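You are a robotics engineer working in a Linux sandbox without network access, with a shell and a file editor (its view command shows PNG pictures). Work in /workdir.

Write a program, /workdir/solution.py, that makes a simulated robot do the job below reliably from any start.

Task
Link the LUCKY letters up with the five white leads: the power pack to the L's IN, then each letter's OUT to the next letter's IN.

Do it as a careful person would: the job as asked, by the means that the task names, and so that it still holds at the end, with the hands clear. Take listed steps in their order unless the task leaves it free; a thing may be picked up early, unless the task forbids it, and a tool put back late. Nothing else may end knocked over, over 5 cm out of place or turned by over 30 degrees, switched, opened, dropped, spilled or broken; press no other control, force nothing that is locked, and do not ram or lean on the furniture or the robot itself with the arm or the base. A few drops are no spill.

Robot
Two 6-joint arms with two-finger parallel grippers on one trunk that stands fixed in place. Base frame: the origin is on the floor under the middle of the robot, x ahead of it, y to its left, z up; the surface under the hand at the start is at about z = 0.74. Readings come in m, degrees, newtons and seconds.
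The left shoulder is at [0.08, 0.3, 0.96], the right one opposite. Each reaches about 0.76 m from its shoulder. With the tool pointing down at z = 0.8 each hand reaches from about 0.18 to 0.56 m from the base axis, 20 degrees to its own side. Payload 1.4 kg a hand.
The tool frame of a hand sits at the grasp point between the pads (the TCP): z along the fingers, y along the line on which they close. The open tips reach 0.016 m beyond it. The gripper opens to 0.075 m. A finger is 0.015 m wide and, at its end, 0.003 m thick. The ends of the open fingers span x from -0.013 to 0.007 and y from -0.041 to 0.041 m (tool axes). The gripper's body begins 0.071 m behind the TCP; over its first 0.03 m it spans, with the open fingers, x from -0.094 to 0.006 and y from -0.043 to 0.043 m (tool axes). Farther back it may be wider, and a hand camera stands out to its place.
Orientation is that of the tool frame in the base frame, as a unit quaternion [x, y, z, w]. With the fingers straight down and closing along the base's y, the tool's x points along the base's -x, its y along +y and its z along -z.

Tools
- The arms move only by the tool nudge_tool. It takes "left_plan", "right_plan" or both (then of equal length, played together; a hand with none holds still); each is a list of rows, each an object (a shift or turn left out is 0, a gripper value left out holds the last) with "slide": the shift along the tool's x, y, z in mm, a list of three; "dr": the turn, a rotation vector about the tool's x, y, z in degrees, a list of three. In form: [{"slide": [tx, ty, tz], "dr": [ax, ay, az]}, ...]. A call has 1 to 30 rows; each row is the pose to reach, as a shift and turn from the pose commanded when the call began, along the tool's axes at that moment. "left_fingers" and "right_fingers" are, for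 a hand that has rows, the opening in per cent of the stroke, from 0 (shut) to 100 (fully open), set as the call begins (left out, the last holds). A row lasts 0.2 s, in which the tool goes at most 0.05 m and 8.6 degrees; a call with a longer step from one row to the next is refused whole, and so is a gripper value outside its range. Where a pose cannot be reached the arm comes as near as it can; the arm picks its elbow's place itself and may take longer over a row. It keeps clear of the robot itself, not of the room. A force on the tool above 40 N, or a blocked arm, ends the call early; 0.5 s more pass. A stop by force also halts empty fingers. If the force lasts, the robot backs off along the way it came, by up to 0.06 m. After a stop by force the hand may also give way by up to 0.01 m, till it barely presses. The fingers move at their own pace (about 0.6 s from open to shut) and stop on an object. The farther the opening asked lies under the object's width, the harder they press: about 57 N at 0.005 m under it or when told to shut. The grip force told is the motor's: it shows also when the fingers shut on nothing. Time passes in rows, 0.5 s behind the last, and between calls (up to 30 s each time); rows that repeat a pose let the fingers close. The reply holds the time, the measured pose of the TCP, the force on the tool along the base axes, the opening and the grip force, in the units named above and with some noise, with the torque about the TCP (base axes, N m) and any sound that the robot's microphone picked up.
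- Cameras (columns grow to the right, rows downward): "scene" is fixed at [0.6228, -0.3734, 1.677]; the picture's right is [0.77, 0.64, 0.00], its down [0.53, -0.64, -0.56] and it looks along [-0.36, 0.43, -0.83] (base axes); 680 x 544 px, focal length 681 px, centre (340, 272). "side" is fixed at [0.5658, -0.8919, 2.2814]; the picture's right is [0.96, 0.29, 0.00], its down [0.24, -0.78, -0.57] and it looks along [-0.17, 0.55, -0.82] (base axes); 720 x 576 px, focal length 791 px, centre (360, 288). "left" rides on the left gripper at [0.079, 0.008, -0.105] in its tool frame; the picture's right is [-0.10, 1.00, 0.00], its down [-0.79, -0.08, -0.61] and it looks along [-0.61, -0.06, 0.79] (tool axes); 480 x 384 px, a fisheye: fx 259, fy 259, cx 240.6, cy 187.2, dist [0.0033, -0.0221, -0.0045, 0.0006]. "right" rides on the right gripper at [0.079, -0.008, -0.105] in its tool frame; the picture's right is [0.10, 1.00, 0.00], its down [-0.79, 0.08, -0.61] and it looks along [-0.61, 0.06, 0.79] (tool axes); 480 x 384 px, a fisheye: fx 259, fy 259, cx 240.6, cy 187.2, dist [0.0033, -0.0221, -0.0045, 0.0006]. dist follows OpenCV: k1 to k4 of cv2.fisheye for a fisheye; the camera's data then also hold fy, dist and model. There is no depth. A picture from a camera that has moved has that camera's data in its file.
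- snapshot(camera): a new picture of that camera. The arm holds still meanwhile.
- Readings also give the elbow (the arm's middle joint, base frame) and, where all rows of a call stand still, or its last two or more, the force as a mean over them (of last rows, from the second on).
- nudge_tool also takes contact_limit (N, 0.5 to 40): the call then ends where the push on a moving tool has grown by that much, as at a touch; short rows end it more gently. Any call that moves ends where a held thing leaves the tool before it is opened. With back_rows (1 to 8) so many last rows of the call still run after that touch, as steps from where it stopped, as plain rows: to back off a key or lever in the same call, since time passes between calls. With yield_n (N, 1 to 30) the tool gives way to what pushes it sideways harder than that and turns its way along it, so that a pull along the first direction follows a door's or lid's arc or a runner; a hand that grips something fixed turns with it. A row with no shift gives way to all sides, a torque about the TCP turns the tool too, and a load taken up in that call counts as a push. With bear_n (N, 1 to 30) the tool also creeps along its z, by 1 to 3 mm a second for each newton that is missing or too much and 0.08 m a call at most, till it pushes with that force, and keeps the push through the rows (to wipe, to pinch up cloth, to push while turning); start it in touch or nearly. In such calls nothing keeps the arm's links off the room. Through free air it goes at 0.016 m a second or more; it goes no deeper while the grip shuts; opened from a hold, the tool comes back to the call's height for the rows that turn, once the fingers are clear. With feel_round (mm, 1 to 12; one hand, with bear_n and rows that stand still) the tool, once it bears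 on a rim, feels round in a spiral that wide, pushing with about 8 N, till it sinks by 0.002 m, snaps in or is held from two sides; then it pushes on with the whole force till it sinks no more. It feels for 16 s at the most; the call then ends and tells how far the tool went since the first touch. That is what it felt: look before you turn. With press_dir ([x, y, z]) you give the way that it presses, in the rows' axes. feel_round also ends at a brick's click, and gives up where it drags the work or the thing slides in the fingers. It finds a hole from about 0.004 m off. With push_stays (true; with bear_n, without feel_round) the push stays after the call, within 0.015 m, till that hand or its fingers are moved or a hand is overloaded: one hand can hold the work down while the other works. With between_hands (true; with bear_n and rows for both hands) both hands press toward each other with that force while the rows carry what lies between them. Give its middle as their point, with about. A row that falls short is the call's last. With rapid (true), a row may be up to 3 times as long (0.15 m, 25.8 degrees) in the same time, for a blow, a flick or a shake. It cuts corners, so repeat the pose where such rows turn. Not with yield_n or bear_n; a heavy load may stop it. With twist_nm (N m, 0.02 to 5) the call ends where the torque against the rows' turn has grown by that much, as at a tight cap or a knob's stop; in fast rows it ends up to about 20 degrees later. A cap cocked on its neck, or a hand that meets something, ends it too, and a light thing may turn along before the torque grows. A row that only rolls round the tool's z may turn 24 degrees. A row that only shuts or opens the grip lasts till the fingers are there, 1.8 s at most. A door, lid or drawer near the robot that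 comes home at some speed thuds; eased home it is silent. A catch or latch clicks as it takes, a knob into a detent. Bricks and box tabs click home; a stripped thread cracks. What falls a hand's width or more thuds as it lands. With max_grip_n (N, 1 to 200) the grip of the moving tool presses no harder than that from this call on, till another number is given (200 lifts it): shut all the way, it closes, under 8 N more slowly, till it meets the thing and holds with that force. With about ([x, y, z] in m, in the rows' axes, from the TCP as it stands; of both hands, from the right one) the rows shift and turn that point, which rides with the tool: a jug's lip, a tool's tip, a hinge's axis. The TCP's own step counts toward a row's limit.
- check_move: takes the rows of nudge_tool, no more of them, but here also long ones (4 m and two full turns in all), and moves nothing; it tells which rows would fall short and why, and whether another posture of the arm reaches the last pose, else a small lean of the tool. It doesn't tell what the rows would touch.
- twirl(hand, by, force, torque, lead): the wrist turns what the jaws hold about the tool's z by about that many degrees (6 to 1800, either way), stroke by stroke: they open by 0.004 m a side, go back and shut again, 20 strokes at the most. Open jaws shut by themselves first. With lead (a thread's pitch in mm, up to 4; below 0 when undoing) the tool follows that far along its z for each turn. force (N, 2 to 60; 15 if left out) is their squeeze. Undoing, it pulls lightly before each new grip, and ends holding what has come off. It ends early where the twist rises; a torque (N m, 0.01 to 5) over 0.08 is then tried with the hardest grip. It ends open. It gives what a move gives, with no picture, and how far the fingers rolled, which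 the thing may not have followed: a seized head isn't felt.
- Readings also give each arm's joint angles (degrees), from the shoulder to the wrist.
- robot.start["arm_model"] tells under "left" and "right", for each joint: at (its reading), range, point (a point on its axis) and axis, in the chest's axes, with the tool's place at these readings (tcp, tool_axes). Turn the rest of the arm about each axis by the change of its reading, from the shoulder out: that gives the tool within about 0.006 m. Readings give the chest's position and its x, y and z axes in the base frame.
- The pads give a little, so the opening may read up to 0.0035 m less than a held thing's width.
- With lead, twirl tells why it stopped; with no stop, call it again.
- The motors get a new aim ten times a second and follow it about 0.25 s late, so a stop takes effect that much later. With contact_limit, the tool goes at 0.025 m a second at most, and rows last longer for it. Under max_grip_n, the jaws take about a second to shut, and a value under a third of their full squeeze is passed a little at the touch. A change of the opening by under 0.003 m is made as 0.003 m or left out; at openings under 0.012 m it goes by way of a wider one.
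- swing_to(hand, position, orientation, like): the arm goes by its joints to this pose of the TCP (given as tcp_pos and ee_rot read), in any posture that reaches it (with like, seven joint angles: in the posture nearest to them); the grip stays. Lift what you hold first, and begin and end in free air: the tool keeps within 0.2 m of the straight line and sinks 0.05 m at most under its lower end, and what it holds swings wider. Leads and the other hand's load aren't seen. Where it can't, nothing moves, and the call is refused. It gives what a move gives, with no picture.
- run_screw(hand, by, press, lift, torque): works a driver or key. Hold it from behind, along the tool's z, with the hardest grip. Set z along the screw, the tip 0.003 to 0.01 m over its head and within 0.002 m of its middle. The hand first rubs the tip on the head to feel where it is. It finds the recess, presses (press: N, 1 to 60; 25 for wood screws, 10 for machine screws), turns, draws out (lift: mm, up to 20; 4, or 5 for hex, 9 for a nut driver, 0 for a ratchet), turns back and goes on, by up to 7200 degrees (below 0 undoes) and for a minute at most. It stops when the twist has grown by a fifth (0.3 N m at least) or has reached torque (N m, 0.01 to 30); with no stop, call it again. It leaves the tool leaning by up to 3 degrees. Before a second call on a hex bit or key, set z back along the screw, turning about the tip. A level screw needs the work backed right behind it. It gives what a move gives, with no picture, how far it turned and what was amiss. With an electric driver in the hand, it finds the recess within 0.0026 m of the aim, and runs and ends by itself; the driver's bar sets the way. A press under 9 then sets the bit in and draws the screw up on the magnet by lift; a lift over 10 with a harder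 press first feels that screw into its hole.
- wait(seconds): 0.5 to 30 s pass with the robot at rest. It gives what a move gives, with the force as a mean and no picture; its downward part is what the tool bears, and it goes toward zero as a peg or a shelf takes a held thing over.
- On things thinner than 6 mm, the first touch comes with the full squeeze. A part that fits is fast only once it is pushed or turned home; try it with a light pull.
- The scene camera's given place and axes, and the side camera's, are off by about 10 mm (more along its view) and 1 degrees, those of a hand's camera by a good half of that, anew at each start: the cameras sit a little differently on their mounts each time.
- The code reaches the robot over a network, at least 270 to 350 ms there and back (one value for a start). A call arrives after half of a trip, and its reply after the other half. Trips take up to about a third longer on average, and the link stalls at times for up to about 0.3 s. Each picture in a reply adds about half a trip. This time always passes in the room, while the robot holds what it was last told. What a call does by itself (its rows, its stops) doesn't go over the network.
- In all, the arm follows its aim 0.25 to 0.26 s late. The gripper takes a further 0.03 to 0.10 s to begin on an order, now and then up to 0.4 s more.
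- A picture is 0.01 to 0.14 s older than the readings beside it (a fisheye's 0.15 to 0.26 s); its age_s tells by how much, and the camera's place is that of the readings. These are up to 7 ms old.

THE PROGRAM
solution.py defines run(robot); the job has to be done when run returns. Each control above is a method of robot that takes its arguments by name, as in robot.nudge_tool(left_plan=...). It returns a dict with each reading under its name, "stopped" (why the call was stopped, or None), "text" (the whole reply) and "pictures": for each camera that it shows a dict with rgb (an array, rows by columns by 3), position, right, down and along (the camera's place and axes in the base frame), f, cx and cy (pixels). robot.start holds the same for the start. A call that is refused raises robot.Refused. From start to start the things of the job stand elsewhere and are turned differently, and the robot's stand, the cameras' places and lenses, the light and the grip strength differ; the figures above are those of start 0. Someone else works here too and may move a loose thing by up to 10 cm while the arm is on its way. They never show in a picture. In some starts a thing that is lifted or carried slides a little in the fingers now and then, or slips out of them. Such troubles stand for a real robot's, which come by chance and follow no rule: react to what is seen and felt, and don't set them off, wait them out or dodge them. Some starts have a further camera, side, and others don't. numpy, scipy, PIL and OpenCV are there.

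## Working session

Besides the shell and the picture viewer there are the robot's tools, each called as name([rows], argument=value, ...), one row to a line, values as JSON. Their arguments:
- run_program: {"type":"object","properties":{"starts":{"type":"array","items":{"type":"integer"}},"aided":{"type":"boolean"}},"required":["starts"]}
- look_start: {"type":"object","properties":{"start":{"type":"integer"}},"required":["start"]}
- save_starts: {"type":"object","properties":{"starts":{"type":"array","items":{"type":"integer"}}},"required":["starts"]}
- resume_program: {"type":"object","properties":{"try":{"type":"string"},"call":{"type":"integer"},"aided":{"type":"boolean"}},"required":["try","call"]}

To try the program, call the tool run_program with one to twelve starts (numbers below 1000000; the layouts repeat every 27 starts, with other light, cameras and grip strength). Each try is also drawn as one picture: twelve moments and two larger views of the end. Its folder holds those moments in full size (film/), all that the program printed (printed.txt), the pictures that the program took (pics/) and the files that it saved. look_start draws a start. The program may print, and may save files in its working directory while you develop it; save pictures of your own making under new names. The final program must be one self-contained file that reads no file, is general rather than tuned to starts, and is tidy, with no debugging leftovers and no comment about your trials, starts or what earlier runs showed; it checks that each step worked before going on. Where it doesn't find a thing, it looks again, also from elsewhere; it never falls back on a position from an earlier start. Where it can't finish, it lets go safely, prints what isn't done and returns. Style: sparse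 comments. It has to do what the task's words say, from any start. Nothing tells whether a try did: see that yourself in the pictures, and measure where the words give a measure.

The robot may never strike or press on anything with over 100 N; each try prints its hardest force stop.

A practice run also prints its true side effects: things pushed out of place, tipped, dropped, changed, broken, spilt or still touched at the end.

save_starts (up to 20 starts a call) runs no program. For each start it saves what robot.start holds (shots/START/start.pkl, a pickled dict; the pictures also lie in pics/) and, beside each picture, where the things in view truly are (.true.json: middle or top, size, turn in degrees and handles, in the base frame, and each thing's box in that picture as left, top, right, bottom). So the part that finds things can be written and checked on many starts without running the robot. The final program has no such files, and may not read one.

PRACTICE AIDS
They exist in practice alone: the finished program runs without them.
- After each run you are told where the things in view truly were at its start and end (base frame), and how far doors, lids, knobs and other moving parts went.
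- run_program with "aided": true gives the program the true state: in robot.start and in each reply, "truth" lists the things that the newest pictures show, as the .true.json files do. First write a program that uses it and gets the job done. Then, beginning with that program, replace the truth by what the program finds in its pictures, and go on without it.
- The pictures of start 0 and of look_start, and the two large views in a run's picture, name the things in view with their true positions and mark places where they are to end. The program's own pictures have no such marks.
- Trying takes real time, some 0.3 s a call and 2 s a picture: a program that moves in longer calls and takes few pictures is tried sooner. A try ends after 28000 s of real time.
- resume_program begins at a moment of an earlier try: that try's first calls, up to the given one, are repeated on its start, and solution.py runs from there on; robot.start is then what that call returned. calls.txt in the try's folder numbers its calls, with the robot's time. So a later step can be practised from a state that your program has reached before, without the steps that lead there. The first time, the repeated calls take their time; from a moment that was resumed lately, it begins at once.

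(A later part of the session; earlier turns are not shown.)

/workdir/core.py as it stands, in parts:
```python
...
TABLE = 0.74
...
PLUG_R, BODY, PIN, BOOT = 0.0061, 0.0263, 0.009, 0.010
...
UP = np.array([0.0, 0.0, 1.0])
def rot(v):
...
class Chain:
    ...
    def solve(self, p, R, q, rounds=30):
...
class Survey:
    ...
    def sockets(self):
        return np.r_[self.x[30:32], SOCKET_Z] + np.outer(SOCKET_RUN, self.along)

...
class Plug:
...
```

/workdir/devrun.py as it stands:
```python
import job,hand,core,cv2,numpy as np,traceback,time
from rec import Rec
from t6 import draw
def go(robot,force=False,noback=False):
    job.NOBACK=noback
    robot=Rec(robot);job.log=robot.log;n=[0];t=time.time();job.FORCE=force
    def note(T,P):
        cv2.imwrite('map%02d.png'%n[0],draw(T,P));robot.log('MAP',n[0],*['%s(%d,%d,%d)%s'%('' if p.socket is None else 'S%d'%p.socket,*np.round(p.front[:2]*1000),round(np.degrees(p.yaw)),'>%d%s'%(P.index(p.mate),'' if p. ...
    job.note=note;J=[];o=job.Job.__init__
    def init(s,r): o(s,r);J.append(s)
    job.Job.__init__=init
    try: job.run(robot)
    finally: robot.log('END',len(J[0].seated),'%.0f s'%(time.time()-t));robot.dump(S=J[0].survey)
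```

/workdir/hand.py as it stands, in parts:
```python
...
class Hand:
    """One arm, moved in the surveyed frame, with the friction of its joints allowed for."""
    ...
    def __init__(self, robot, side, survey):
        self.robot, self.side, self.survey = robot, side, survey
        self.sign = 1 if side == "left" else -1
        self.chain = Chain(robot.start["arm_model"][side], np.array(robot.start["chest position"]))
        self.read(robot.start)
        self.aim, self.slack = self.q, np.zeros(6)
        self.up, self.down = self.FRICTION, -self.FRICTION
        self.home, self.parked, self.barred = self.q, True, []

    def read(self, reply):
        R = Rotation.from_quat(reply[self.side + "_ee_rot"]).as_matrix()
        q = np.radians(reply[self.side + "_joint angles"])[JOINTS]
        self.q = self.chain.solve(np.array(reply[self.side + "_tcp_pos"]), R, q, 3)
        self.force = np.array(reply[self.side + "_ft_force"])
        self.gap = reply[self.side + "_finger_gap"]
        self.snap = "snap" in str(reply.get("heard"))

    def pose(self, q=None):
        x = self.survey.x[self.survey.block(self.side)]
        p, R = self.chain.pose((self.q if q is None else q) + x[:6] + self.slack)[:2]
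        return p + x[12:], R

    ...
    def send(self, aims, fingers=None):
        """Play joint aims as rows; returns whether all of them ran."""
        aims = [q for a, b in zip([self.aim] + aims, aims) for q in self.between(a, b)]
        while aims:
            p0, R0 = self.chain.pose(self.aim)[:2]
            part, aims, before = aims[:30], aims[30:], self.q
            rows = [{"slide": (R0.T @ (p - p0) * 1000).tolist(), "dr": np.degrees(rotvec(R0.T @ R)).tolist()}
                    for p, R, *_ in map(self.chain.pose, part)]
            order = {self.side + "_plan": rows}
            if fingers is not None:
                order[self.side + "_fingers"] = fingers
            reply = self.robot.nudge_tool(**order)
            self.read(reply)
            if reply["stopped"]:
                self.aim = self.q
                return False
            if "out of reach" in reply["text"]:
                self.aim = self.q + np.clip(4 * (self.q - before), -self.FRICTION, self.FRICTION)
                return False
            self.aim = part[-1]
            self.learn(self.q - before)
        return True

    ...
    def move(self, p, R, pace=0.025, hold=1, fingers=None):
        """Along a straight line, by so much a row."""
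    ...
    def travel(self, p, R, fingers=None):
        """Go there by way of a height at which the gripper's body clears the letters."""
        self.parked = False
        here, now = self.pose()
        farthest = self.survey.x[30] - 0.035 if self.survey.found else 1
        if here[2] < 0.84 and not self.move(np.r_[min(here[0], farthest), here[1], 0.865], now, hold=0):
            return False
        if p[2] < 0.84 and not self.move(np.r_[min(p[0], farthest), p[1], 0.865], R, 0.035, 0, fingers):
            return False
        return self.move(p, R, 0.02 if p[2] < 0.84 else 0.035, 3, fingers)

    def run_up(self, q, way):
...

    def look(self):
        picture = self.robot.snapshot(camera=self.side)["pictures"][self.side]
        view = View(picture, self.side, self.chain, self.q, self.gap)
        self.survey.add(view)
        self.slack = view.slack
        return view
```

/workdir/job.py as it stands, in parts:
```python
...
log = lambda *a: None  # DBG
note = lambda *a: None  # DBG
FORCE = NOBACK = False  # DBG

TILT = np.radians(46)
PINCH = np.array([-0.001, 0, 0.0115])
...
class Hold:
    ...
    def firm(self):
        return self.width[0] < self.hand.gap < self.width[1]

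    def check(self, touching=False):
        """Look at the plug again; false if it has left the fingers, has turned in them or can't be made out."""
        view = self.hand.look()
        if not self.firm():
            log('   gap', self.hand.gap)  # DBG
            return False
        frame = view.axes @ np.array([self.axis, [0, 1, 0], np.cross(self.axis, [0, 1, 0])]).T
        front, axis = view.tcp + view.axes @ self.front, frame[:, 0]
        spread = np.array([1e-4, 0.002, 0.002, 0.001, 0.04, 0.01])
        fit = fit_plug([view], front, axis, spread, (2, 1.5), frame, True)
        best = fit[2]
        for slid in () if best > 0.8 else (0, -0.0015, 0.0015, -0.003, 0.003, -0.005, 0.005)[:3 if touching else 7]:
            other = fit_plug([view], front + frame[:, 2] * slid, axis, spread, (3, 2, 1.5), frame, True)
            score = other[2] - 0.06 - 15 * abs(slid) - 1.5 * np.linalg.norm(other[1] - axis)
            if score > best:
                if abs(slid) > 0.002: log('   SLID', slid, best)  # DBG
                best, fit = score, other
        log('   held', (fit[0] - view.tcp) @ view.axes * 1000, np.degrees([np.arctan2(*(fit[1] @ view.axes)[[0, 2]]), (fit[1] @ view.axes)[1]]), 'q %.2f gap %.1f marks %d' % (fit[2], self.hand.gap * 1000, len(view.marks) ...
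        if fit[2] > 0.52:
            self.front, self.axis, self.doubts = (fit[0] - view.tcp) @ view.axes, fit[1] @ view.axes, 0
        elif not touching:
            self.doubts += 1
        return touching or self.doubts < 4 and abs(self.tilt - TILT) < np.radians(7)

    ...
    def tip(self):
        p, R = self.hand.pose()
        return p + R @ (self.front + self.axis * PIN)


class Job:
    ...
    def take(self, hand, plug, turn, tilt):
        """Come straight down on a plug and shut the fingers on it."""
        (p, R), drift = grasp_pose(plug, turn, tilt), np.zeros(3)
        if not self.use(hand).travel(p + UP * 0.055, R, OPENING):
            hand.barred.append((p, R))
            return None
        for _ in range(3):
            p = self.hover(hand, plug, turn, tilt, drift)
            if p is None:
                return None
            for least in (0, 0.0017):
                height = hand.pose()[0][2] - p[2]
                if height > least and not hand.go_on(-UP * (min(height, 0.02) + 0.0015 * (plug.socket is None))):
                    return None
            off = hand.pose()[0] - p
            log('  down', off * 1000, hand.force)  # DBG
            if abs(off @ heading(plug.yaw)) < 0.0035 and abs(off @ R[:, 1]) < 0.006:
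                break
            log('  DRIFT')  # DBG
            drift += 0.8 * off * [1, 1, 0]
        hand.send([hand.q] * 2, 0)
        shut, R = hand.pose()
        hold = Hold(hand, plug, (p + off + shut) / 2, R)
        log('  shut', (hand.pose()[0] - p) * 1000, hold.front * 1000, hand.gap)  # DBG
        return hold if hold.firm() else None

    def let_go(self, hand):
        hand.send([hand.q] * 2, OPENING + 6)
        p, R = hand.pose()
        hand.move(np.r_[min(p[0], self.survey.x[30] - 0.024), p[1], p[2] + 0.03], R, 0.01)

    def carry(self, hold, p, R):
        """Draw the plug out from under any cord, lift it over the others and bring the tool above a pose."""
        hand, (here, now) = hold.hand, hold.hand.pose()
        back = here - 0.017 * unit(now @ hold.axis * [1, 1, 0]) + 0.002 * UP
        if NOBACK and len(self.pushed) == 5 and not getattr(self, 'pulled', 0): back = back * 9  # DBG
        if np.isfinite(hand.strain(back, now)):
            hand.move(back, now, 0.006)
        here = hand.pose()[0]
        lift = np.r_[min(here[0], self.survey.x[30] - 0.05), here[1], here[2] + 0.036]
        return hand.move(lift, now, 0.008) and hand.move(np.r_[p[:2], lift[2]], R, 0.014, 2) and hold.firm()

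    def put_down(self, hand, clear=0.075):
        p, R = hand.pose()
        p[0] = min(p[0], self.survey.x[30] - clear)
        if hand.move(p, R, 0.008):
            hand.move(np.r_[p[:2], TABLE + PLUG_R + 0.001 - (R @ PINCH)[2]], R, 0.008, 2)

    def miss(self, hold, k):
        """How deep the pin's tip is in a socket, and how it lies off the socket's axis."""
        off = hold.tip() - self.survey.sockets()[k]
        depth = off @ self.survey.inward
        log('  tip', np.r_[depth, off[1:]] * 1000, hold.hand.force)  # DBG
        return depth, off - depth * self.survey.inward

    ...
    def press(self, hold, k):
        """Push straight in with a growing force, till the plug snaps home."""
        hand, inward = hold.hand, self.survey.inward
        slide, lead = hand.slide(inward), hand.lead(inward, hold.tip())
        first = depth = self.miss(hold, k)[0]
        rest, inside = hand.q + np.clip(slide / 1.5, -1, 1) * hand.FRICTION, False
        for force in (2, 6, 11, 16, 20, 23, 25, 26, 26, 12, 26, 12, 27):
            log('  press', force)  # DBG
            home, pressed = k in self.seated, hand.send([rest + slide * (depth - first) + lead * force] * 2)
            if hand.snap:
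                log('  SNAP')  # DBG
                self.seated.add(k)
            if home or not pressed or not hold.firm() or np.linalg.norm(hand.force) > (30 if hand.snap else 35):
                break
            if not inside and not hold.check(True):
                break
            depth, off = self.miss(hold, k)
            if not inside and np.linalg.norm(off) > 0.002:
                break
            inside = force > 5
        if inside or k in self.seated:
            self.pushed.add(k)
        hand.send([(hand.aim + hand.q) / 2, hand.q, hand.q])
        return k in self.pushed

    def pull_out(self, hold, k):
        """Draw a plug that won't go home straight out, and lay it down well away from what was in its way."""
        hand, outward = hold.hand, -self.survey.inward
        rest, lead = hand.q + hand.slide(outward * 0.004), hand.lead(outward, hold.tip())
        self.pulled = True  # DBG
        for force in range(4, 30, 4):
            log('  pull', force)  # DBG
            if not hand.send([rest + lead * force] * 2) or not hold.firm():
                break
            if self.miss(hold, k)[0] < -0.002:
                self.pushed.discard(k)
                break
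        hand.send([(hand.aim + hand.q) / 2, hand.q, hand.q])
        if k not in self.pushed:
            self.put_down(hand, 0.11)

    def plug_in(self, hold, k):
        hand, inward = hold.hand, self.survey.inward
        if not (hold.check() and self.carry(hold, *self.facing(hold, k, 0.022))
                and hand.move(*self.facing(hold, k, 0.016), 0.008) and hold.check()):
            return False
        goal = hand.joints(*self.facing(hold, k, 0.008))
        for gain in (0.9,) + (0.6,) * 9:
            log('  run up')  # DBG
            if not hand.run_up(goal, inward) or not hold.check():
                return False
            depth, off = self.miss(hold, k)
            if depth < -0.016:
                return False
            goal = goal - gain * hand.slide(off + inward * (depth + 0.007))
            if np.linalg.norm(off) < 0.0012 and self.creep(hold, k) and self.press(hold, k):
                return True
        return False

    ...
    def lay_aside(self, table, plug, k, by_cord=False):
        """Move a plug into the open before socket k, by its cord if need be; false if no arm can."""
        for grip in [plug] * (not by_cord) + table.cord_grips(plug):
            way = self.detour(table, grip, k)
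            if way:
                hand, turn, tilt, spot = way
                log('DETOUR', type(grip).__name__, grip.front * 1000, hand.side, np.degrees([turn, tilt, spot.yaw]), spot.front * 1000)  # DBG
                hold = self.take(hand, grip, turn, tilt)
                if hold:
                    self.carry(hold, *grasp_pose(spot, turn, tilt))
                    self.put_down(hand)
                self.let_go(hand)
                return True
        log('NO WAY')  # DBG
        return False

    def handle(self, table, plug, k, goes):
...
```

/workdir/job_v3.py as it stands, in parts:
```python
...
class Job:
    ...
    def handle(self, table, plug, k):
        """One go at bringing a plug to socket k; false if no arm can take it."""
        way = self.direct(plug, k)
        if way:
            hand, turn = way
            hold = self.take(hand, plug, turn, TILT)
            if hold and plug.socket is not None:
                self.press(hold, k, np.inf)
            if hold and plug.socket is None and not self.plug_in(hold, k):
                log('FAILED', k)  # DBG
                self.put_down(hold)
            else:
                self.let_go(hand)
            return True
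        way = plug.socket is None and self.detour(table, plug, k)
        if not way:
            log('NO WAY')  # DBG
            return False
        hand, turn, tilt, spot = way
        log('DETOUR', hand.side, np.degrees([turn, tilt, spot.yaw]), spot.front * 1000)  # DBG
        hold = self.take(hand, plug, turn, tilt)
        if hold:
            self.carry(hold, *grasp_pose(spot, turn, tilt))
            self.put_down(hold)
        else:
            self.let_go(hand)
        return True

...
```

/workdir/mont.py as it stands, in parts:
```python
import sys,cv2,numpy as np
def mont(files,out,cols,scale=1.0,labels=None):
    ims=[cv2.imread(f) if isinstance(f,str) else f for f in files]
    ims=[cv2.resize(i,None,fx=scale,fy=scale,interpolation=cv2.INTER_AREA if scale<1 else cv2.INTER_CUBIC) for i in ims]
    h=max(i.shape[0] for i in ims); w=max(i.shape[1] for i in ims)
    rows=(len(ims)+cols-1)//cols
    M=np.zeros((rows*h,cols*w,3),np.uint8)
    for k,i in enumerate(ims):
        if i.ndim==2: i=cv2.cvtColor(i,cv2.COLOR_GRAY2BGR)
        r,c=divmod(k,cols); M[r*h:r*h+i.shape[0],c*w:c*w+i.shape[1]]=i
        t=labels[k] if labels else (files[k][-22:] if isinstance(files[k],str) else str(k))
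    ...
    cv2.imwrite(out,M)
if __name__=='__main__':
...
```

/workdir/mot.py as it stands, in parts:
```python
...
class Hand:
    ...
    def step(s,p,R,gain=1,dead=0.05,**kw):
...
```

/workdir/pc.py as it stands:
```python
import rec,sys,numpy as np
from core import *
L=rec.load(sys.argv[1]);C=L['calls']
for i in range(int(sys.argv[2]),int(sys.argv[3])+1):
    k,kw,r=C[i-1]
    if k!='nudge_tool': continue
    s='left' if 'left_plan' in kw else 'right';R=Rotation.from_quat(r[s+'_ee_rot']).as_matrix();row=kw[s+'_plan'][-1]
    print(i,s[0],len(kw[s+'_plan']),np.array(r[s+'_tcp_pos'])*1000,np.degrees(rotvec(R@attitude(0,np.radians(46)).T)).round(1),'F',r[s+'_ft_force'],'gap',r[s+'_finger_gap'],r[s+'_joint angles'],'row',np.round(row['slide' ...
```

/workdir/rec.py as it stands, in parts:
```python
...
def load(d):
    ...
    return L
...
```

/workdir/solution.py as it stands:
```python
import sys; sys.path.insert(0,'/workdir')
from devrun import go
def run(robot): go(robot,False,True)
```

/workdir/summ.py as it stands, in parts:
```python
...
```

View /workdir/runs/019_start20/film.png

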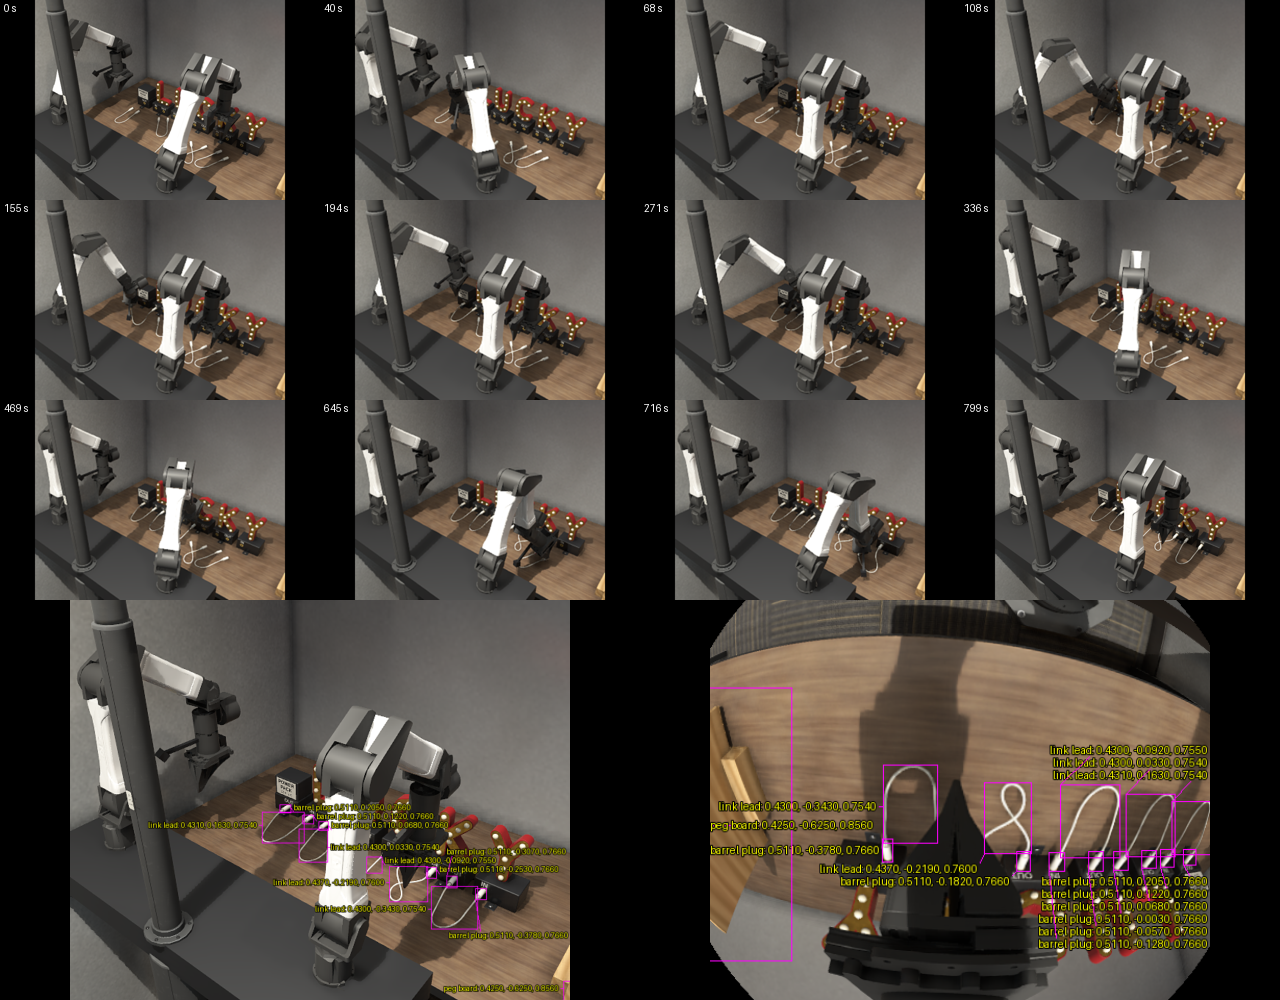

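```bash
cd /workdir; python3 - <<'E'
s=open('job.py').read()
s=''.join(l for l in s.splitlines(True) if 'if NOBACK' not in l and 'self.pulled = True' not in l)
s=s.replace("FORCE = NOBACK = False  # DBG","FORCE, PULL = False, set()  # DBG")
s=s.replace('''        self.let_go(hand)
        return True

    def make_room''','''        self.let_go(hand)
        if k in PULL and k in self.seated: PULL.discard(k); hold = self.take(hand, Plug(self.survey.sockets()[k], self.survey.inward, k), 0, TILT); self.seated.discard(k); self.pull_out(hold, k); self.let_go(hand)  # DBG
        return True

    def make_room''')
open('job.py','w').write(s)
s=open('devrun.py').read().replace("noback=False","pull=()").replace("job.NOBACK=noback","job.PULL=set(pull)");open('devrun.py','w').write(s)
E
printf "import sys; sys.path.insert(0,'/workdir')\nfrom devrun import go\ndef run(robot): go(robot,False,(1,4,7,9))\n" > solution.py; python3 -c "import job"
```

```text
(no output)
```

run_program(starts=[23,25])

```text
start 23: the program ran to its end; ended at 1766 s after 1031 calls; force stops 3, the hardest at 56 N; side effects: none; picture: runs/020_start23/film.png
truly, at the start (base frame, m): link lead middle [0.374, 0.262, 0.743]; barrel plug middle [0.46, 0.265, 0.746], turned -103.0 degrees; barrel plug middle [0.449, 0.219, 0.746], turned -103.0 degrees; link lead middle [0.266, 0.147, 0.743]; barrel plug middle [0.352, 0.157, 0.746], turned -100.0 degrees; barrel plug middle [0.344, 0.109, 0.746], turned -100.0 degrees; link lead middle [0.38, 0.043, 0.743]; barrel plug middle [0.447, 0.097, 0.746], turned -67.0 degrees; barrel plug middle [0.465, 0.053, 0.746], turned -67.0 degrees; link lead middle [0.288, -0.084, 0.743]; barrel plug middle [0.375, -0.081, 0.746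], turned -104.0 degrees; barrel plug middle [0.363, -0.128, 0.746], turned -104.0 degrees; link lead middle [0.39, -0.158, 0.743]; barrel plug middle [0.457, -0.102, 0.746], turned -69.0 degrees; barrel plug middle [0.474, -0.146, 0.746], turned -69.0 degrees; peg board middle [0.425, -0.525, 0.856], turned 0.0 degrees
truly, at the end (base frame, m): link lead middle [0.431, 0.263, 0.754]; barrel plug middle [0.511, 0.305, 0.766], turned -90.0 degrees; barrel plug middle [0.511, 0.222, 0.766], turned -90.0 degrees; link lead middle [0.43, 0.132, 0.754]; barrel plug middle [0.511, 0.168, 0.766], turned -90.0 degrees; barrel plug middle [0.511, 0.097, 0.766], turned -90.0 degrees; link lead middle [0.43, -0.243, 0.754]; barrel plug middle [0.511, -0.207, 0.766], turned -90.0 degrees; barrel plug middle [0.511, -0.278, 0.766], turned -90.0 degrees; link lead middle [0.43, -0.118, 0.754]; barrel plug middle [0.511, -0.082, 0.766], turned -90.0 degrees; barrel plug middle [0.511, -0.153, 0.766], turned -90.0 degrees; link lead middle [0.436, -0.007, 0.755]; barrel plug middle [0.511, 0.043, 0.766], turned -90.0 degrees; barrel plug middle [0.511, -0.028, 0.766], turned -89.0 degrees; peg board middle [0.425, -0.525, 0.856], turned 0.0 degrees

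start 25: the program ran to its end; ended at 1469 s after 865 calls; force stops 1, the hardest at 40 N; side effects: none; picture: runs/020_start25/film.png
truly, at the start (base frame, m): link lead middle [0.287, 0.202, 0.744]; barrel plug middle [0.362, 0.247, 0.746], turned -75.0 degrees; barrel plug middle [0.372, 0.2, 0.747], turned -75.0 degrees; link lead middle [0.357, 0.161, 0.743]; barrel plug middle [0.437, 0.129, 0.746], turned -128.0 degrees; barrel plug middle [0.408, 0.091, 0.746], turned -128.0 degrees; link lead middle [0.288, -0.055, 0.743]; barrel plug middle [0.364, -0.016, 0.746], turned -79.0 degrees; barrel plug middle [0.374, -0.063, 0.746], turned -79.0 degrees; link lead middle [0.363, -0.094, 0.743]; barrel plug middle [0.45, -0.074, 0.746], turned -103.0 degrees; barrel plug middle [0.44, -0.121, 0.746], turned -103.0 degrees; link lead middle [0.32, -0.254, 0.743]; barrel plug middle [0.406, -0.247, 0.746], turned -101.0 degrees; barrel plug middle [0.397, -0.294, 0.746], turned -101.0 degrees; peg board middle [0.425, -0.575, 0.856], turned 0.0 degrees
truly, at the end (base frame, m): link lead middle [0.431, 0.215, 0.755]; barrel plug middle [0.511, 0.255, 0.766], turned -90.0 degrees; barrel plug middle [0.511, 0.172, 0.767], turned -90.0 degrees; link lead middle [0.43, 0.082, 0.755]; barrel plug middle [0.511, 0.118, 0.766], turned -90.0 degrees; barrel plug middle [0.511, 0.047, 0.766], turned -90.0 degrees; link lead middle [0.43, -0.043, 0.754]; barrel plug middle [0.511, -0.007, 0.766], turned -90.0 degrees; barrel plug middle [0.511, -0.078, 0.766], turned -90.0 degrees; link lead middle [0.431, -0.176, 0.753]; barrel plug middle [0.511, -0.132, 0.766], turned -90.0 degrees; barrel plug middle [0.511, -0.203, 0.766], turned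 -90.0 degrees; link lead middle [0.43, -0.294, 0.754]; barrel plug middle [0.511, -0.257, 0.766], turned -90.0 degrees; barrel plug middle [0.511, -0.328, 0.766], turned -90.0 degrees; peg board middle [0.425, -0.575, 0.856], turned 0.0 degrees
```

```bash
cd /workdir; python3 summ.py 020; for s in 23 25; do grep -n -B7 -A4 "STOP" runs/020_start$s/out.txt | cut -d- -f2- | cut -c1-170 | head -60; done
```

```text
020_start23 ['[1031] END 10 1725 s'] MAP=35 over=96 run up=33 FAILED=1 DETOUR=10 STOP=4 SLID=1 pull=24 ROOM=8 ?=4 out [-0.6, -0.3, -0.5, -0.2, 0.1, -0.2, -0.3, -0.4, -0.2, -0.4]
020_start25 ['[865] END 10 1428 s'] MAP=28 over=68 run up=34 LOST=1 DETOUR=3 STOP=3 pull=24 ROOM=2 out [-0.8, -0.5, -0.5, -0.8, -0.4, -0.5, -0.0, -0.6, -0.2, -0.3]
[89]   pull 8
[90]   tip [ 6.26 -0.6  -1.88] [11.9 -0.2 -0.1]
[90]   pull 12
[91]   tip [ 2.11  0.19 -4.64] [12.9 -0.4  0.9]
[91]   pull 16
[92]   tip [-1.23  0.04 -5.59] [13.1 -0.5  0.2]
[92]   pull 20
59:[93] STOP stopped in row 2 (left hand): the force on the tool passed its limit at 40 N (the readings are from after the 
[101] MAP 1 (355,103,-12)>1 (364,151,-9)>0 (482,223,-1)>3 (488,272,1)>2 (459,98,15)>5 (479,52,22)>4
[101] direct 1 [481.62 222.81 746.08] yaw -1 left turn 0 strain 0.52
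[104]   over [-7.56  0.77 32.29] refit [-0.13  0.06 -0.26] 1.0 10
[106]   over [-7.62  0.81 -7.18] refit [ 0.11  0.02 -0.04] 0.741749 10
-
[848]   pull 16
[849]   tip [ 1.31  0.2  -6.21] [13.1  0.5 -0.2]
[849]   pull 20
[850]   tip [ 0.57 -0.77 -7.07] [18.   1.   0.4]
[850]   pull 24
[851]   tip [-1.64 -0.04 -8.07] [18.4  1.1  2.9]
[851]   pull 28
677:[852] STOP stopped in row 2 (right hand): the arm was blocked; the commanded pose is now the measured one
[860]   socket 6 out -0.5 q 0.97 [0.17 0.04] dy -0.16
[860]   socket 7 out -0.5 q 1.00 [0.24 0.17] dy -0.09
[860] MAP 25 (469,-201,18)>1 (499,-278,5)>0
[860] direct 8 [ 468.55 -200.98  746.08] yaw 18 right turn 0 strain 0.55
-
[874]    SLID 0.003 0.266282
[874]    held [-2.4  -0.67 12.77] [-37.86  -0.38] q 0.67 gap 10.9 marks 5
[879]    held [-2.25 -0.37 12.89] [-39.19  -0.31] q 0.76 gap 10.9 marks 6
[879]   run up
[881]    held [-2.02 -0.45 13.08] [-37.99  -0.27] q 0.70 gap 10.9 marks 6
[881]   tip [13.13  2.86 34.18] [-28.2  -2.2  21. ]
[881]   run up
696:[882] STOP stopped in row 13 (right hand): the force on the tool passed its limit at 40 N (the readings are from after th
[882] FAILED 8
698:[884] STOP stopped in row 5 (right hand): the force on the tool passed its limit at 56 N (the readings are from after the
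[891]   socket 6 out -0.6 q 0.97 [0.08 0.06] dy -0.16
[891]   socket 7 out -0.4 q 1.00 [0.06 0.14] dy -0.09
[891] MAP 26 (471,-196,19)>1 (495,-276,-1)>0
[891] direct 8 [ 470.62 -195.82  746.09] yaw 19 right turn 0 strain 0.54
[130]   tip [ 5.23 -3.93 -2.1 ] [10.  -1.  -0.1]
[130]   pull 12
[131]   tip [ 2.24 -3.93 -4.44] [14.3 -1.5  0.4]
[131]   pull 16
[132]   tip [ 0.08 -4.04 -5.7 ] [16.9 -1.1  0.4]
[132]   pull 20
[133]   tip [-3.23 -4.14 -6.58] [17.  -0.4  1.2]
99:[136] STOP stopped in row 4 (left hand): the force on the tool passed its limit at 40 N (the readings are from after the 
[143]   socket 0 out -0.5 q 0.97 [-0.3  -0.06] dy -0.04
[143] MAP 2 S0(534,252,0)>3 (427,80,-39)>2 (457,118,-38)>1 (445,161,-43)>0 (387,-20,3)
[143] direct 1 [445.39 160.52 746.1 ] yaw -43 left turn 0 strain 0.53
[146]   over [-5.89 -1.12 36.51] refit [-0.32  0.76  0.28] 0.96875 6
-
[699]   press 20
[700]   tip [8.33 0.26 2.49] [-20.4  -0.7  -2.3]
[700]   press 23
[701]   tip [9.82 0.21 3.05] [-24.3  -1.2  -0.6]
[701]   press 25
[702]   tip [11.12 -0.13  3.32] [-28.7  -0.3  -0.4]
[702]   press 26
637:[703] STOP stopped in row 2 (right hand): the arm was blocked; the commanded pose is now the measured one
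[703]   SNAP
[710]   over [ 2.2   0.62 40.91] refit 5
[712]   over [3.58 0.02 2.03] refit 4
[714]   over [-0.74  0.52 -1.35] refit 4
-
[719]   pull 16
[720]   tip [ 1.26  1.52 -5.09] [12.   1.9 -0.8]
[720]   pull 20
[721]   tip [ 0.15  1.93 -5.65] [15.9  2.8  0.9]
[721]   pull 24
[722]   tip [-0.76  2.57 -6.25] [21.   2.4  1.9]
[722]   pull 28
657:[723] STOP stopped in row 2 (right hand): the arm was blocked; the commanded pose is now the measured one
[731]   socket 7 out -0.7 q 1.00 [0.48 0.07] dy -0.09
[731]   socket 9 out 5.4 q 1.00 [ 0.03 -0.24] dy 0.03
[731] MAP 18 S9(528,-330,0)>1 (442,-228,53)>0
[731] direct 9 [ 527.57 -330.22  764.76] yaw -0 right turn 0 strain 0.50
```

```bash
cd /workdir; awk -F'[][]' '($2>=860 && $2<=900)' runs/020_start23/out.txt | cut -c1-170; python3 pc.py runs/020_start23 870 887 | cut -c1-200;  python3 - <<'E'
import rec,cv2,numpy as np
from mont import mont
L=rec.load('runs/020_start23');V={v.call:v for v in L['views']}
ims=[];lab=[]
for c in [c for c in sorted(V) if 857<c<882]:
    v=V[c];im=cv2.imread(v.file)
    im=im[30:230,120:360]
    ims.append(cv2.resize(im,None,fx=1.7,fy=1.7,interpolation=cv2.INTER_CUBIC));lab.append(str(c))
mont(ims,'v/a.png',4,1,lab)
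E
```

```text
[860]   socket 6 out -0.5 q 0.97 [0.17 0.04] dy -0.16
[860]   socket 7 out -0.5 q 1.00 [0.24 0.17] dy -0.09
[860] MAP 25 (469,-201,18)>1 (499,-278,5)>0
[860] direct 8 [ 468.55 -200.98  746.08] yaw 18 right turn 0 strain 0.55
[863]   over [14.23  0.82 42.58] refit [ 0.04 -0.2  -0.14] 1.0 7
[865]   over [18.97 -0.65  4.98] refit [-0.05  0.1  -0.15] 0.96875 5
[867]   over [ 2.45  1.46 -0.33] refit [ 0.13 -0.04 -0.09] 0.96875 5
[869]   over [3.24 1.68 1.48] refit [ 0.15 -0.03 -0.14] 1.0 5
[871]   over [ 0.81 -0.31  0.28] refit [ 0.04 -0.12  0.  ] 1.0 5
[872]   down [ 1.98  0.54 -0.42] [-3.8 -0.5  5.8]
[873]   shut [18.38  3.88  6.5 ] [ 1.41  0.   15.54] 0.0109
[874]    SLID 0.003 0.266282
[874]    held [-2.4  -0.67 12.77] [-37.86  -0.38] q 0.67 gap 10.9 marks 5
[879]    held [-2.25 -0.37 12.89] [-39.19  -0.31] q 0.76 gap 10.9 marks 6
[879]   run up
[881]    held [-2.02 -0.45 13.08] [-37.99  -0.27] q 0.70 gap 10.9 marks 6
[881]   tip [13.13  2.86 34.18] [-28.2  -2.2  21. ]
[881]   run up
[882] STOP stopped in row 13 (right hand): the force on the tool passed its limit at 40 N (the readings are from after th
[882] FAILED 8
[884] STOP stopped in row 5 (right hand): the force on the tool passed its limit at 56 N (the readings are from after the
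[891]   socket 6 out -0.6 q 0.97 [0.08 0.06] dy -0.16
[891]   socket 7 out -0.4 q 1.00 [0.06 0.14] dy -0.09
[891] MAP 26 (471,-196,19)>1 (495,-276,-1)>0
[891] direct 8 [ 470.62 -195.82  746.09] yaw 19 right turn 0 strain 0.54
[891] DETOUR Plug [ 470.62 -195.82  746.09] right [ 0. 30.  0.] [ 462.38 -238.07  746.1 ]
[894]   over [-2.96 -4.79 35.69] refit [ 0.15  0.06 -0.16] 1.0 5
[896]   over [-0.66 -2.83 -1.87] refit [-0.05  0.15 -0.15] 1.0 3
[898]   over [-2.82 -0.2  -2.69] refit [ 0.07 -0.25  0.04] 1.0 2
[900]   over [1.25 2.49 1.74] refit [-0.11  0.26 -0.22] 1.0 4
870 r 14 [ 449.7 -206.6  776.4] [-0.7 -7.1 18.1] F [-4.6, 0.1, 4.8] gap 0.023 [12.7, 28.4, 0.0, 144.4, -45.5, 86.9, -4.6] row [ 2.  4. -1.] [-1. -0.  1.]
872 r 8 [ 451.1 -205.7  760.7] [-0.4 -7.4 18.1] F [-3.8, -0.5, 5.8] gap 0.023 [12.7, 32.9, 0.0, 144.0, -49.9, 86.6, -4.5] row [13. -0. 11.] [ 0. -0. -0.]
873 r 2 [ 467.1 -202.5  768.2] [ -0.5 -10.9  18.1] F [-3.4, -0.5, 4.5] gap 0.0109 [12.7, 34.2, 0.0, 142.6, -53.4, 86.8, -4.8] row [-17.  -4.   8.] [ 1. -4. -2.]
875 r 4 [ 470.2 -205.5  779.7] [ -1.  -15.5  18.4] F [2.7, 1.5, -1.3] gap 0.0109 [12.3, 34.2, 0.0, 145.0, -60.3, 86.6, -5.8] row [-12.  -3. -10.] [ 0. -5. -1.]
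876 r 6 [ 486.7 -203.   823.8] [ -0.9 -15.5  18.3] F [-1.1, 0.4, -5.5] gap 0.0109 [12.0, 24.4, 0.0, 141.2, -46.8, 86.4, -5.8] row [-54.  -6.  -5.] [0. 0. 1.]
877 r 6 [ 499.1 -204.5  829.8] [  1.2 -13.9   0.4] F [-0.8, -2.8, -1.6] gap 0.0109 [16.2, 24.4, 0.0, 136.3, -39.7, 103.0, 8.9] row [-5. -2.  8.] [14.  2. 12.]
878 r 8 [ 513.5 -202.8  810.5] [  1.  -16.4  -0.8] F [-17.0, -2.5, 17.0] gap 0.0109 [16.5, 31.5, 0.0, 134.5, -47.4, 104.7, 9.1] row [35. -1. 31.] [ 0.  0. -0.]
880 r 14 [ 514.  -203.3  809.9] [  0.  -14.9  -0.6] F [-28.2, -2.2, 21.0] gap 0.0109 [16.5, 31.1, 0.0, 133.2, -44.0, 104.7, 8.6] row [ 3. -3.  6.] [-0.  3. -1.]
882 r 14 [ 512.7 -203.3  811.4] [  1.8 -21.9  -1.1] F [-3.6, -0.4, 3.0] gap 0.0109 [16.7, 34.2, 0.0, 138.1, -59.3, 105.2, 8.6] row [35. -3.  1.] [ 0. -0. -0.]
883 r 10 [ 442.1 -204.6  803.3] [  2.  -20.3  -0.8] F [3.2, -1.2, -5.3] gap 0.0109 [20.5, 29.5, 0.0, 153.5, -67.9, 108.3, 10.6] row [ 20.   1. -64.] [ 0. -1.  1.]
884 r 8 [ 439.7 -203.   784.3] [  1.5 -19.5   0.4] F [0.2, -0.8, 4.7] gap 0.0109 [20.6, 35.0, 0.0, 153.0, -72.2, 107.6, 9.9] row [55. -1. 27.] [ 0.  0. -1.]
885 r 2 [ 439.6 -202.6  784.6] [  1.5 -19.5   0.4] F [-0.6, -0.6, 1.1] gap 0.0281 [20.7, 34.9, 0.0, 153.0, -72.2, 107.6, 9.8] row [0. 0. 0.] [0. 0. 0.]
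886 r 5 [ 438.1 -204.2  812.4] [  1.5 -19.3   0.4] F [2.8, 1.0, -5.0] gap 0.0281 [20.6, 25.3, 0.0, 154.1, -63.5, 107.6, 9.8] row [-26.  -1. -17.] [ 0.  1. -0.]
887 r 3 [ 443.1 -202.   880.8] [  2.4 -21.5   0.3] F [-0.2, -0.5, -3.2] gap 0.0281 [20.5, 6.9, 0.0, 152.2, -45.5, 107.5, 9.9] row [-62.   4. -22.] [-0. -1.  0.]
```

View /workdir/v/a.png

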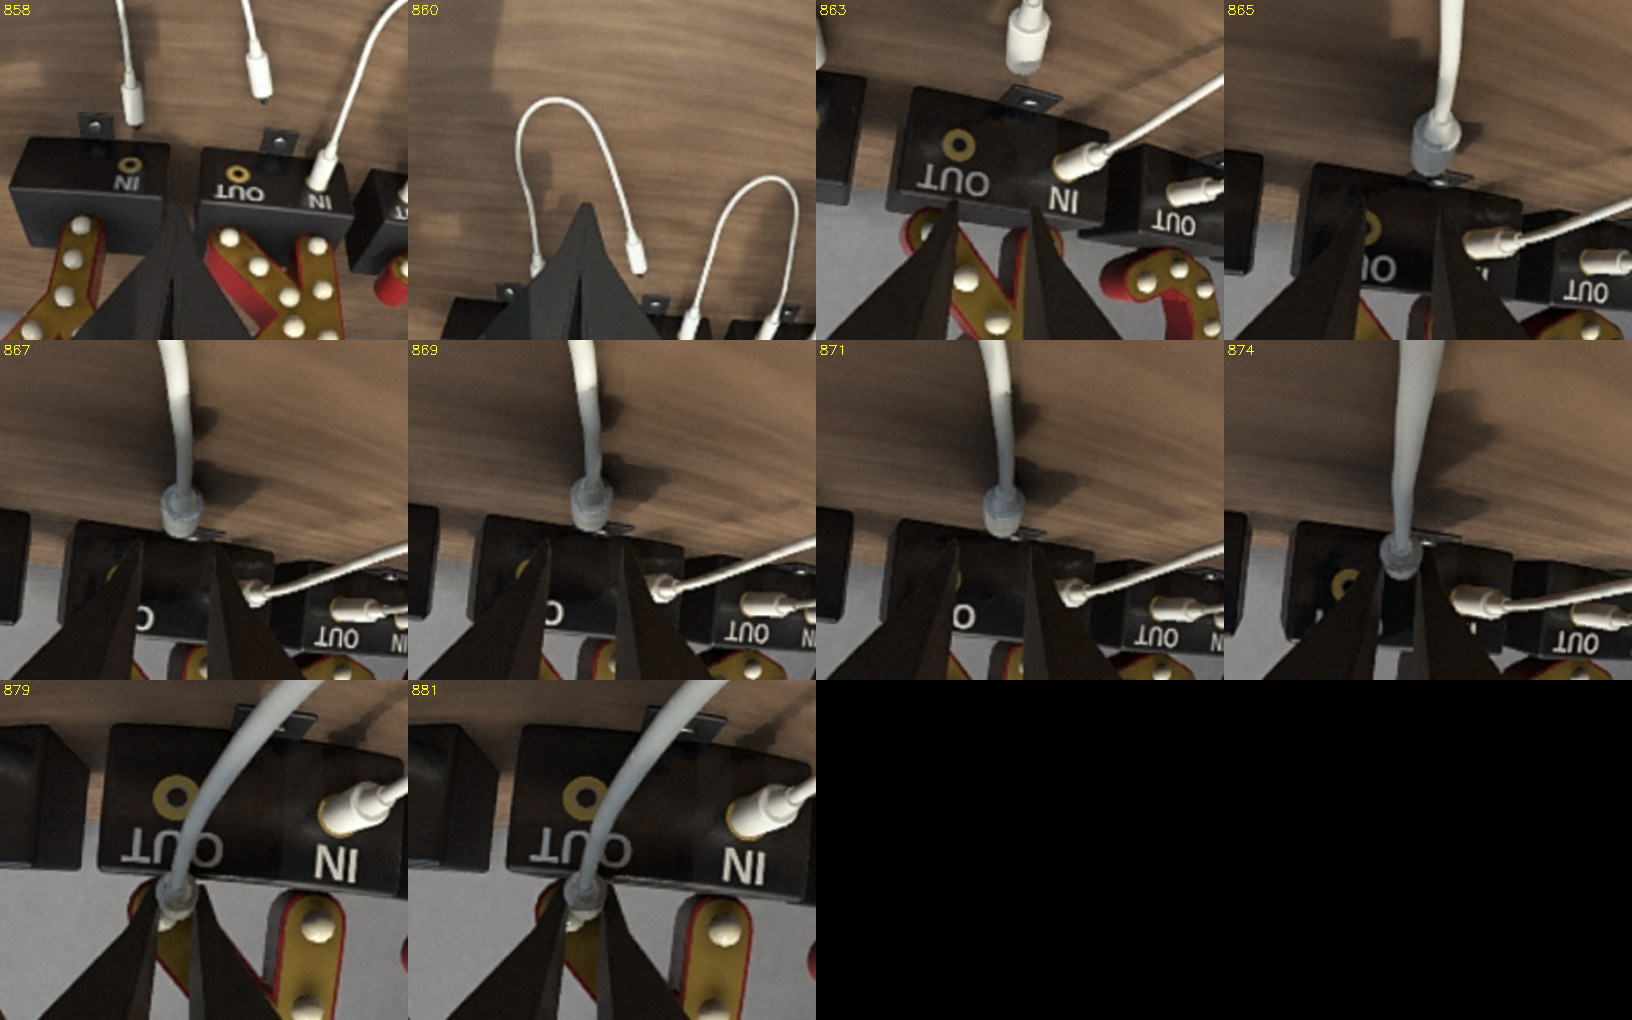

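```bash
cd /workdir; cat > t11.py <<'E'
import rec,sys,glob,numpy as np
from hand import *
np.set_printoptions(precision=2,suppress=True,linewidth=200)
class Rb: pass
def lags(d):
    L=rec.load(d);r=Rb();r.start=L['start'];H={s:Hand(r,s,None) for s in('left','right')};out=[]
    for i,(k,kw,rep) in enumerate(L['calls'],1):
        if k!='nudge_tool': continue
        s='left' if 'left_plan' in kw else 'right';h=H[s];p,R=h.chain.pose(h.aim)[:2];row=kw[s+'_plan'][-1];b=h.q
        h.read(rep)
        if rep['stopped']: h.aim=h.q;tag='STOP'
        elif 'out of reach' in rep['text']: h.aim=h.q+np.clip(4*(h.q-b),-h.FRICTION,h.FRICTION);tag='SHORT'
        else: h.aim=h.chain.solve(p+R@np.array(row['slide'])/1000,R@rot(np.radians(row['dr'])),h.q);tag=''
        P=kw[s+'_plan'];still=sum(x==row for x in P)
        out.append((i,s,tag,rep[s+'_tcp_pos'][2],still,np.degrees(h.aim-h.q)))
    return out,L
if __name__=='__main__':
  for d in sorted(sum((glob.glob('runs/%s*'%a) for a in sys.argv[1:]),[])):
    o,L=lags(d)
    for s in('left','right'):
        A=np.array([x[5] for x in o if x[1]==s and x[3]>.85 and x[4]>=3 and not x[2]]);lo,hi=np.percentile(A,[4,96],axis=0)
        print(d[5:],s[0],'mid',(lo+hi)/2,'half',(hi-lo)/2,[(x[0],x[2]) for x in o if x[2] and x[1]==s])
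E
python3 t11.py 019 020 018_start36 018_start57; python3 - <<'E'
import rec
L=rec.load('runs/020_start23')
for i in (852,93): print(L['calls'][i-1][2]['text'][:700]);print()
E
```

```text
018_start36 l mid [ 0.13 -0.07 -0.37  0.04  0.07  0.12] half [0.65 1.55 1.08 0.98 0.86 0.75] []
018_start36 r mid [-0.06 -0.23  0.13 -0.17  0.01 -0.06] half [0.41 1.51 1.06 0.86 0.91 0.69] []
018_start57 l mid [ 0.03 -0.1   0.   -0.31 -0.06 -0.01] half [0.56 1.52 1.31 0.94 0.91 0.78] []
018_start57 r mid [-0.12  0.   -0.27  0.54 -0.24 -0.02] half [0.49 1.57 1.43 1.45 0.82 0.81] [(488, 'STOP')]
019_start13 l mid [ 0.04 -0.09 -0.04  0.02 -0.06  0.28] half [0.58 1.49 1.47 1.2  0.81 0.77] []
019_start13 r mid [-0.03 -0.11 -0.06 -0.07  0.06  0.1 ] half [0.59 1.46 1.41 0.95 0.71 0.93] []
019_start20 l mid [-0.1  -0.29 -0.04 -0.12 -0.08 -0.09] half [0.31 1.42 1.04 0.92 0.71 0.76] []
019_start20 r mid [-0.03 -0.13  0.03 -0.15  0.09  0.08] half [0.46 1.31 1.03 0.87 0.72 0.79] []
019_start33 l mid [ 0.25 -0.67  0.65 -0.14  0.23  0.21] half [0.67 1.63 1.56 0.88 0.89 1.03] [(40, 'SHORT')]
019_start33 r mid [-0.11 -0.14 -0.18  0.06  0.02 -0.07] half [0.61 1.31 1.2  1.06 0.8  0.84] []
019_start34 l mid [-0.05 -0.13 -0.06 -0.17 -0.04 -0.13] half [0.35 1.24 0.94 1.01 0.84 0.84] []
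019_start34 r mid [ 0.01  0.15 -0.02 -0.05  0.26  0.26] half [0.43 1.33 1.05 0.9  0.98 0.96] [(349, 'SHORT')]
020_start23 l mid [ 0.15 -0.53 -0.14 -0.27  0.35  0.28] half [0.49 1.65 1.4  1.14 0.94 0.84] [(93, 'STOP')]
020_start23 r mid [ 0.17 -0.32 -0.27  0.86 -0.15 -0.18] half [0.52 1.56 1.26 1.52 0.9  0.84] [(852, 'STOP'), (882, 'STOP'), (884, 'STOP')]
020_start25 l mid [-0.18 -0.55  0.43 -0.4  -0.06 -0.22] half [0.73 1.46 1.47 1.02 0.95 1.11] [(136, 'STOP')]
020_start25 r mid [-0.    0.01 -0.47  0.12  0.28  0.05] half [0.48 1.77 1.57 1.49 0.81 0.78] [(703, 'STOP'), (723, 'STOP')]
time: 1456.5
left_tcp_pos: [0.2986, 0.3034, 0.8982]
left_ee_rot: [0.009, 1.0, 0.001, -0.014]
left_ft_force: [0.3, -0.1, 0.2]
left_wrist_torque: [-0.02, 0.01, 0.05]
left_finger_gap: 0.0
left_gripper_force: 42.1
left_joint angles: [-0.5, 6.9, 0.0, 116.6, 58.1, 90.1, -1.4]
left_elbow: [0.1109, 0.3, 1.2222]
right_tcp_pos: [0.4637, -0.2792, 0.7616]
right_ee_rot: [-0.002, 0.937, 0.001, 0.349]
right_ft_force: [-5.4, 1.0, 2.9]
right_wrist_torque: [0.04, 0.09, -0.02]
right_finger_gap: 0.0109
right_gripper_force: 56.0
right_joint angles: [3.6, 29.9, 0.0, 133.0, -23.6, 92.1, 2.6]
right_elbow: [0.2112, -0.291, 1.189]
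right joints allow a turn about the tool's z of: [120.0, -120.0]
chest position: [-0.00

time: 154.5
left_tcp_pos: [0.4621, 0.2245, 0.7499]
left_ee_rot: [0.017, 0.949, 0.012, 0.316]
left_ft_force: [1.1, 0.0, 0.2]
left_wrist_torque: [-0.01, -0.02, 0.01]
left_finger_gap: 0.0105
left_gripper_force: 55.7
left_joint angles: [13.2, 33.4, 0.0, 127.2, -16.7, 98.5, 8.3]
left_elbow: [0.2209, 0.262, 1.1801]
right_tcp_pos: [0.3034, -0.3013, 0.9052]
right_ee_rot: [-0.003, 0.999, 0.0, 0.032]
right_ft_force: [-0.2, 0.6, -0.3]
right_wrist_torque: [-0.01, -0.04, -0.03]
right_finger_gap: 0.0749
right_gripper_force: 0.1
right_joint angles: [-0.2, 2.5, 0.0, 118.8, 55.1, 90.0, -0.6]
right_elbow: [0.091, -0.2999, 1.2239]
left joints allow a turn about the tool's z of: [130.0, -110.0]
chest position: 
```

```bash
cd /workdir; python3 - <<'E'
def sub(s,a,b):
    assert s.count(a)==1,(s.count(a),a)
    return s.replace(a,b)
s=open('hand.py').read()
s=sub(s,'''        self.snap = "snap" in str(reply.get("heard"))
''','')
s=sub(s,"self.home, self.parked, self.barred = self.q, True, []","self.home, self.parked, self.snap, self.barred = self.q, True, False, []")
s=sub(s,'''            self.read(reply)
            if reply["stopped"]:
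                self.aim = self.q
''','''            self.read(reply)
            self.snap = "snap" in str(reply.get("heard"))
            if reply["stopped"]:
                self.read(self.robot.wait(seconds=1))
                self.aim = self.q
''')
s=sub(s,'''        return self.move(p, R, 0.02 if p[2] < 0.84 else 0.035, 3, fingers)
''','''        arrived = self.move(p, R, 0.02 if p[2] < 0.84 else 0.035, 3, fingers)
        # In free air, a lag beyond the friction means that a stop has put the record of the aim out of step.
        if np.abs((self.aim - self.q) / self.FRICTION).max() > 2.5: print('RESYNC', np.degrees(self.aim - self.q))  # DBG
        if p[2] >= 0.84:
            self.aim = self.q + np.clip(self.aim - self.q, -2 * self.FRICTION, 2 * self.FRICTION)
        return arrived
''')
open('hand.py','w').write(s)
s=open('job.py').read()
a=s.index('    def put_down(');b=s.index('    def miss(')
s=s[:a]+'''    def put_down(self, hold, clear=0.075):
        hand, (p, R) = hold.hand, hold.hand.pose()
        p[0] = min(p[0], self.survey.x[30] - clear)
        lowest = min((R @ P)[2] for P in (PINCH, hold.front, hold.front - hold.axis * BODY))
        if hand.move(p, R, 0.008):
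            hand.move(np.r_[p[:2], TABLE + PLUG_R + 0.002 - lowest], R, 0.005, 2)

'''+s[b:]
s=s.replace("self.put_down(hand","self.put_down(hold")
s=sub(s,"return hold if hold.firm() else None","return hold if hold.firm() and np.linalg.norm(shut - p) < 0.01 else None")
a=s.index('    def pull_out(');b=s.index('    def plug_in(')
s=s[:a]+'''    def pull_out(self, hold, k):
        """Draw out a plug that won't go home, and lay it down well away from what was in its way."""
        hand, rest = hold.hand, hold.hand.q
        lead = hand.lead(0.3 * UP - self.survey.inward, hold.tip())
        for force in range(4, 26, 3):
            log('  pull', force)  # DBG
            pulled = hand.send([rest + lead * force] * 2)
            if self.miss(hold, k)[0] < -0.01:
                self.pushed.discard(k)
            if not pulled or not hold.firm() or k not in self.pushed:
                break
        hand.relax()
        if k not in self.pushed:
            self.put_down(hold, 0.11)

'''+s[b:]
s=sub(s,"        hand.send([(hand.aim + hand.q) / 2, hand.q, hand.q])\n","        hand.relax()\n")
s=sub(s,"            if depth < -0.016:\n","            if not -0.016 < depth < 0.004 or np.linalg.norm(off) > 0.015:\n")
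s=sub(s,"return touching or self.doubts < 4 and abs(self.tilt - TILT) < np.radians(7)","return touching or self.doubts < 4 and abs(self.tilt - TILT) < np.radians(7) and np.linalg.norm(self.hand.force) < 22")
s=sub(s,"false if it has left the fingers, has turned in them or can't be made out.","false if it has left the fingers, has turned in them, can't be made out or is blocked.")
open('job.py','w').write(s)
s=open('hand.py').read()
s=sub(s,"    def look(self):",'''    def relax(self):
        self.send([(self.aim + self.q) / 2, self.q, self.q])

    def look(self):''')
open('hand.py','w').write(s)
E
python3 - <<'E'
import re,glob,numpy as np
F=[];S=[];O=[]
for f in glob.glob('/workdir/runs/01[4-9]*/out.txt'):
    L=open(f).read().split('\n')
    for i,l in enumerate(L):
        m=re.search(r'tip \[(.*?)\] \[(.*?)\]',l)
        if m and any('run up' in x for x in L[i-3:i-1]) and 'held' in L[i-1]: F.append(np.linalg.norm(np.array(m[2].split(),float)));O.append(np.linalg.norm(np.array(m[1].split(),float)[1:]))
        m=re.search(r'shut \[(.*?)\]',l)
        if m: S.append(np.linalg.norm(np.array(m[1].split(),float)))
for A in(F,S,O): print(len(A),np.percentile(A,[50,90,99,100]).round(1))
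E
grep -n "def wait\|wait(" /workdir/*_old.py /workdir/e1.py /workdir/exp.py /workdir/mot.py 2>/dev/null | head -3; python3 -c "import job"
```

```text
407 [ 6.4  8.3  9.8 13.4]
320 [ 2.3  4.2  9.7 18.7]
407 [ 1.   3.4  7.6 14.3]
```

```bash
cd /workdir; printf "import sys; sys.path.insert(0,'/workdir')\nfrom devrun import go\ndef run(robot): go(robot,False,(4,))\n" > solution.py
```

```text
(no output)
```

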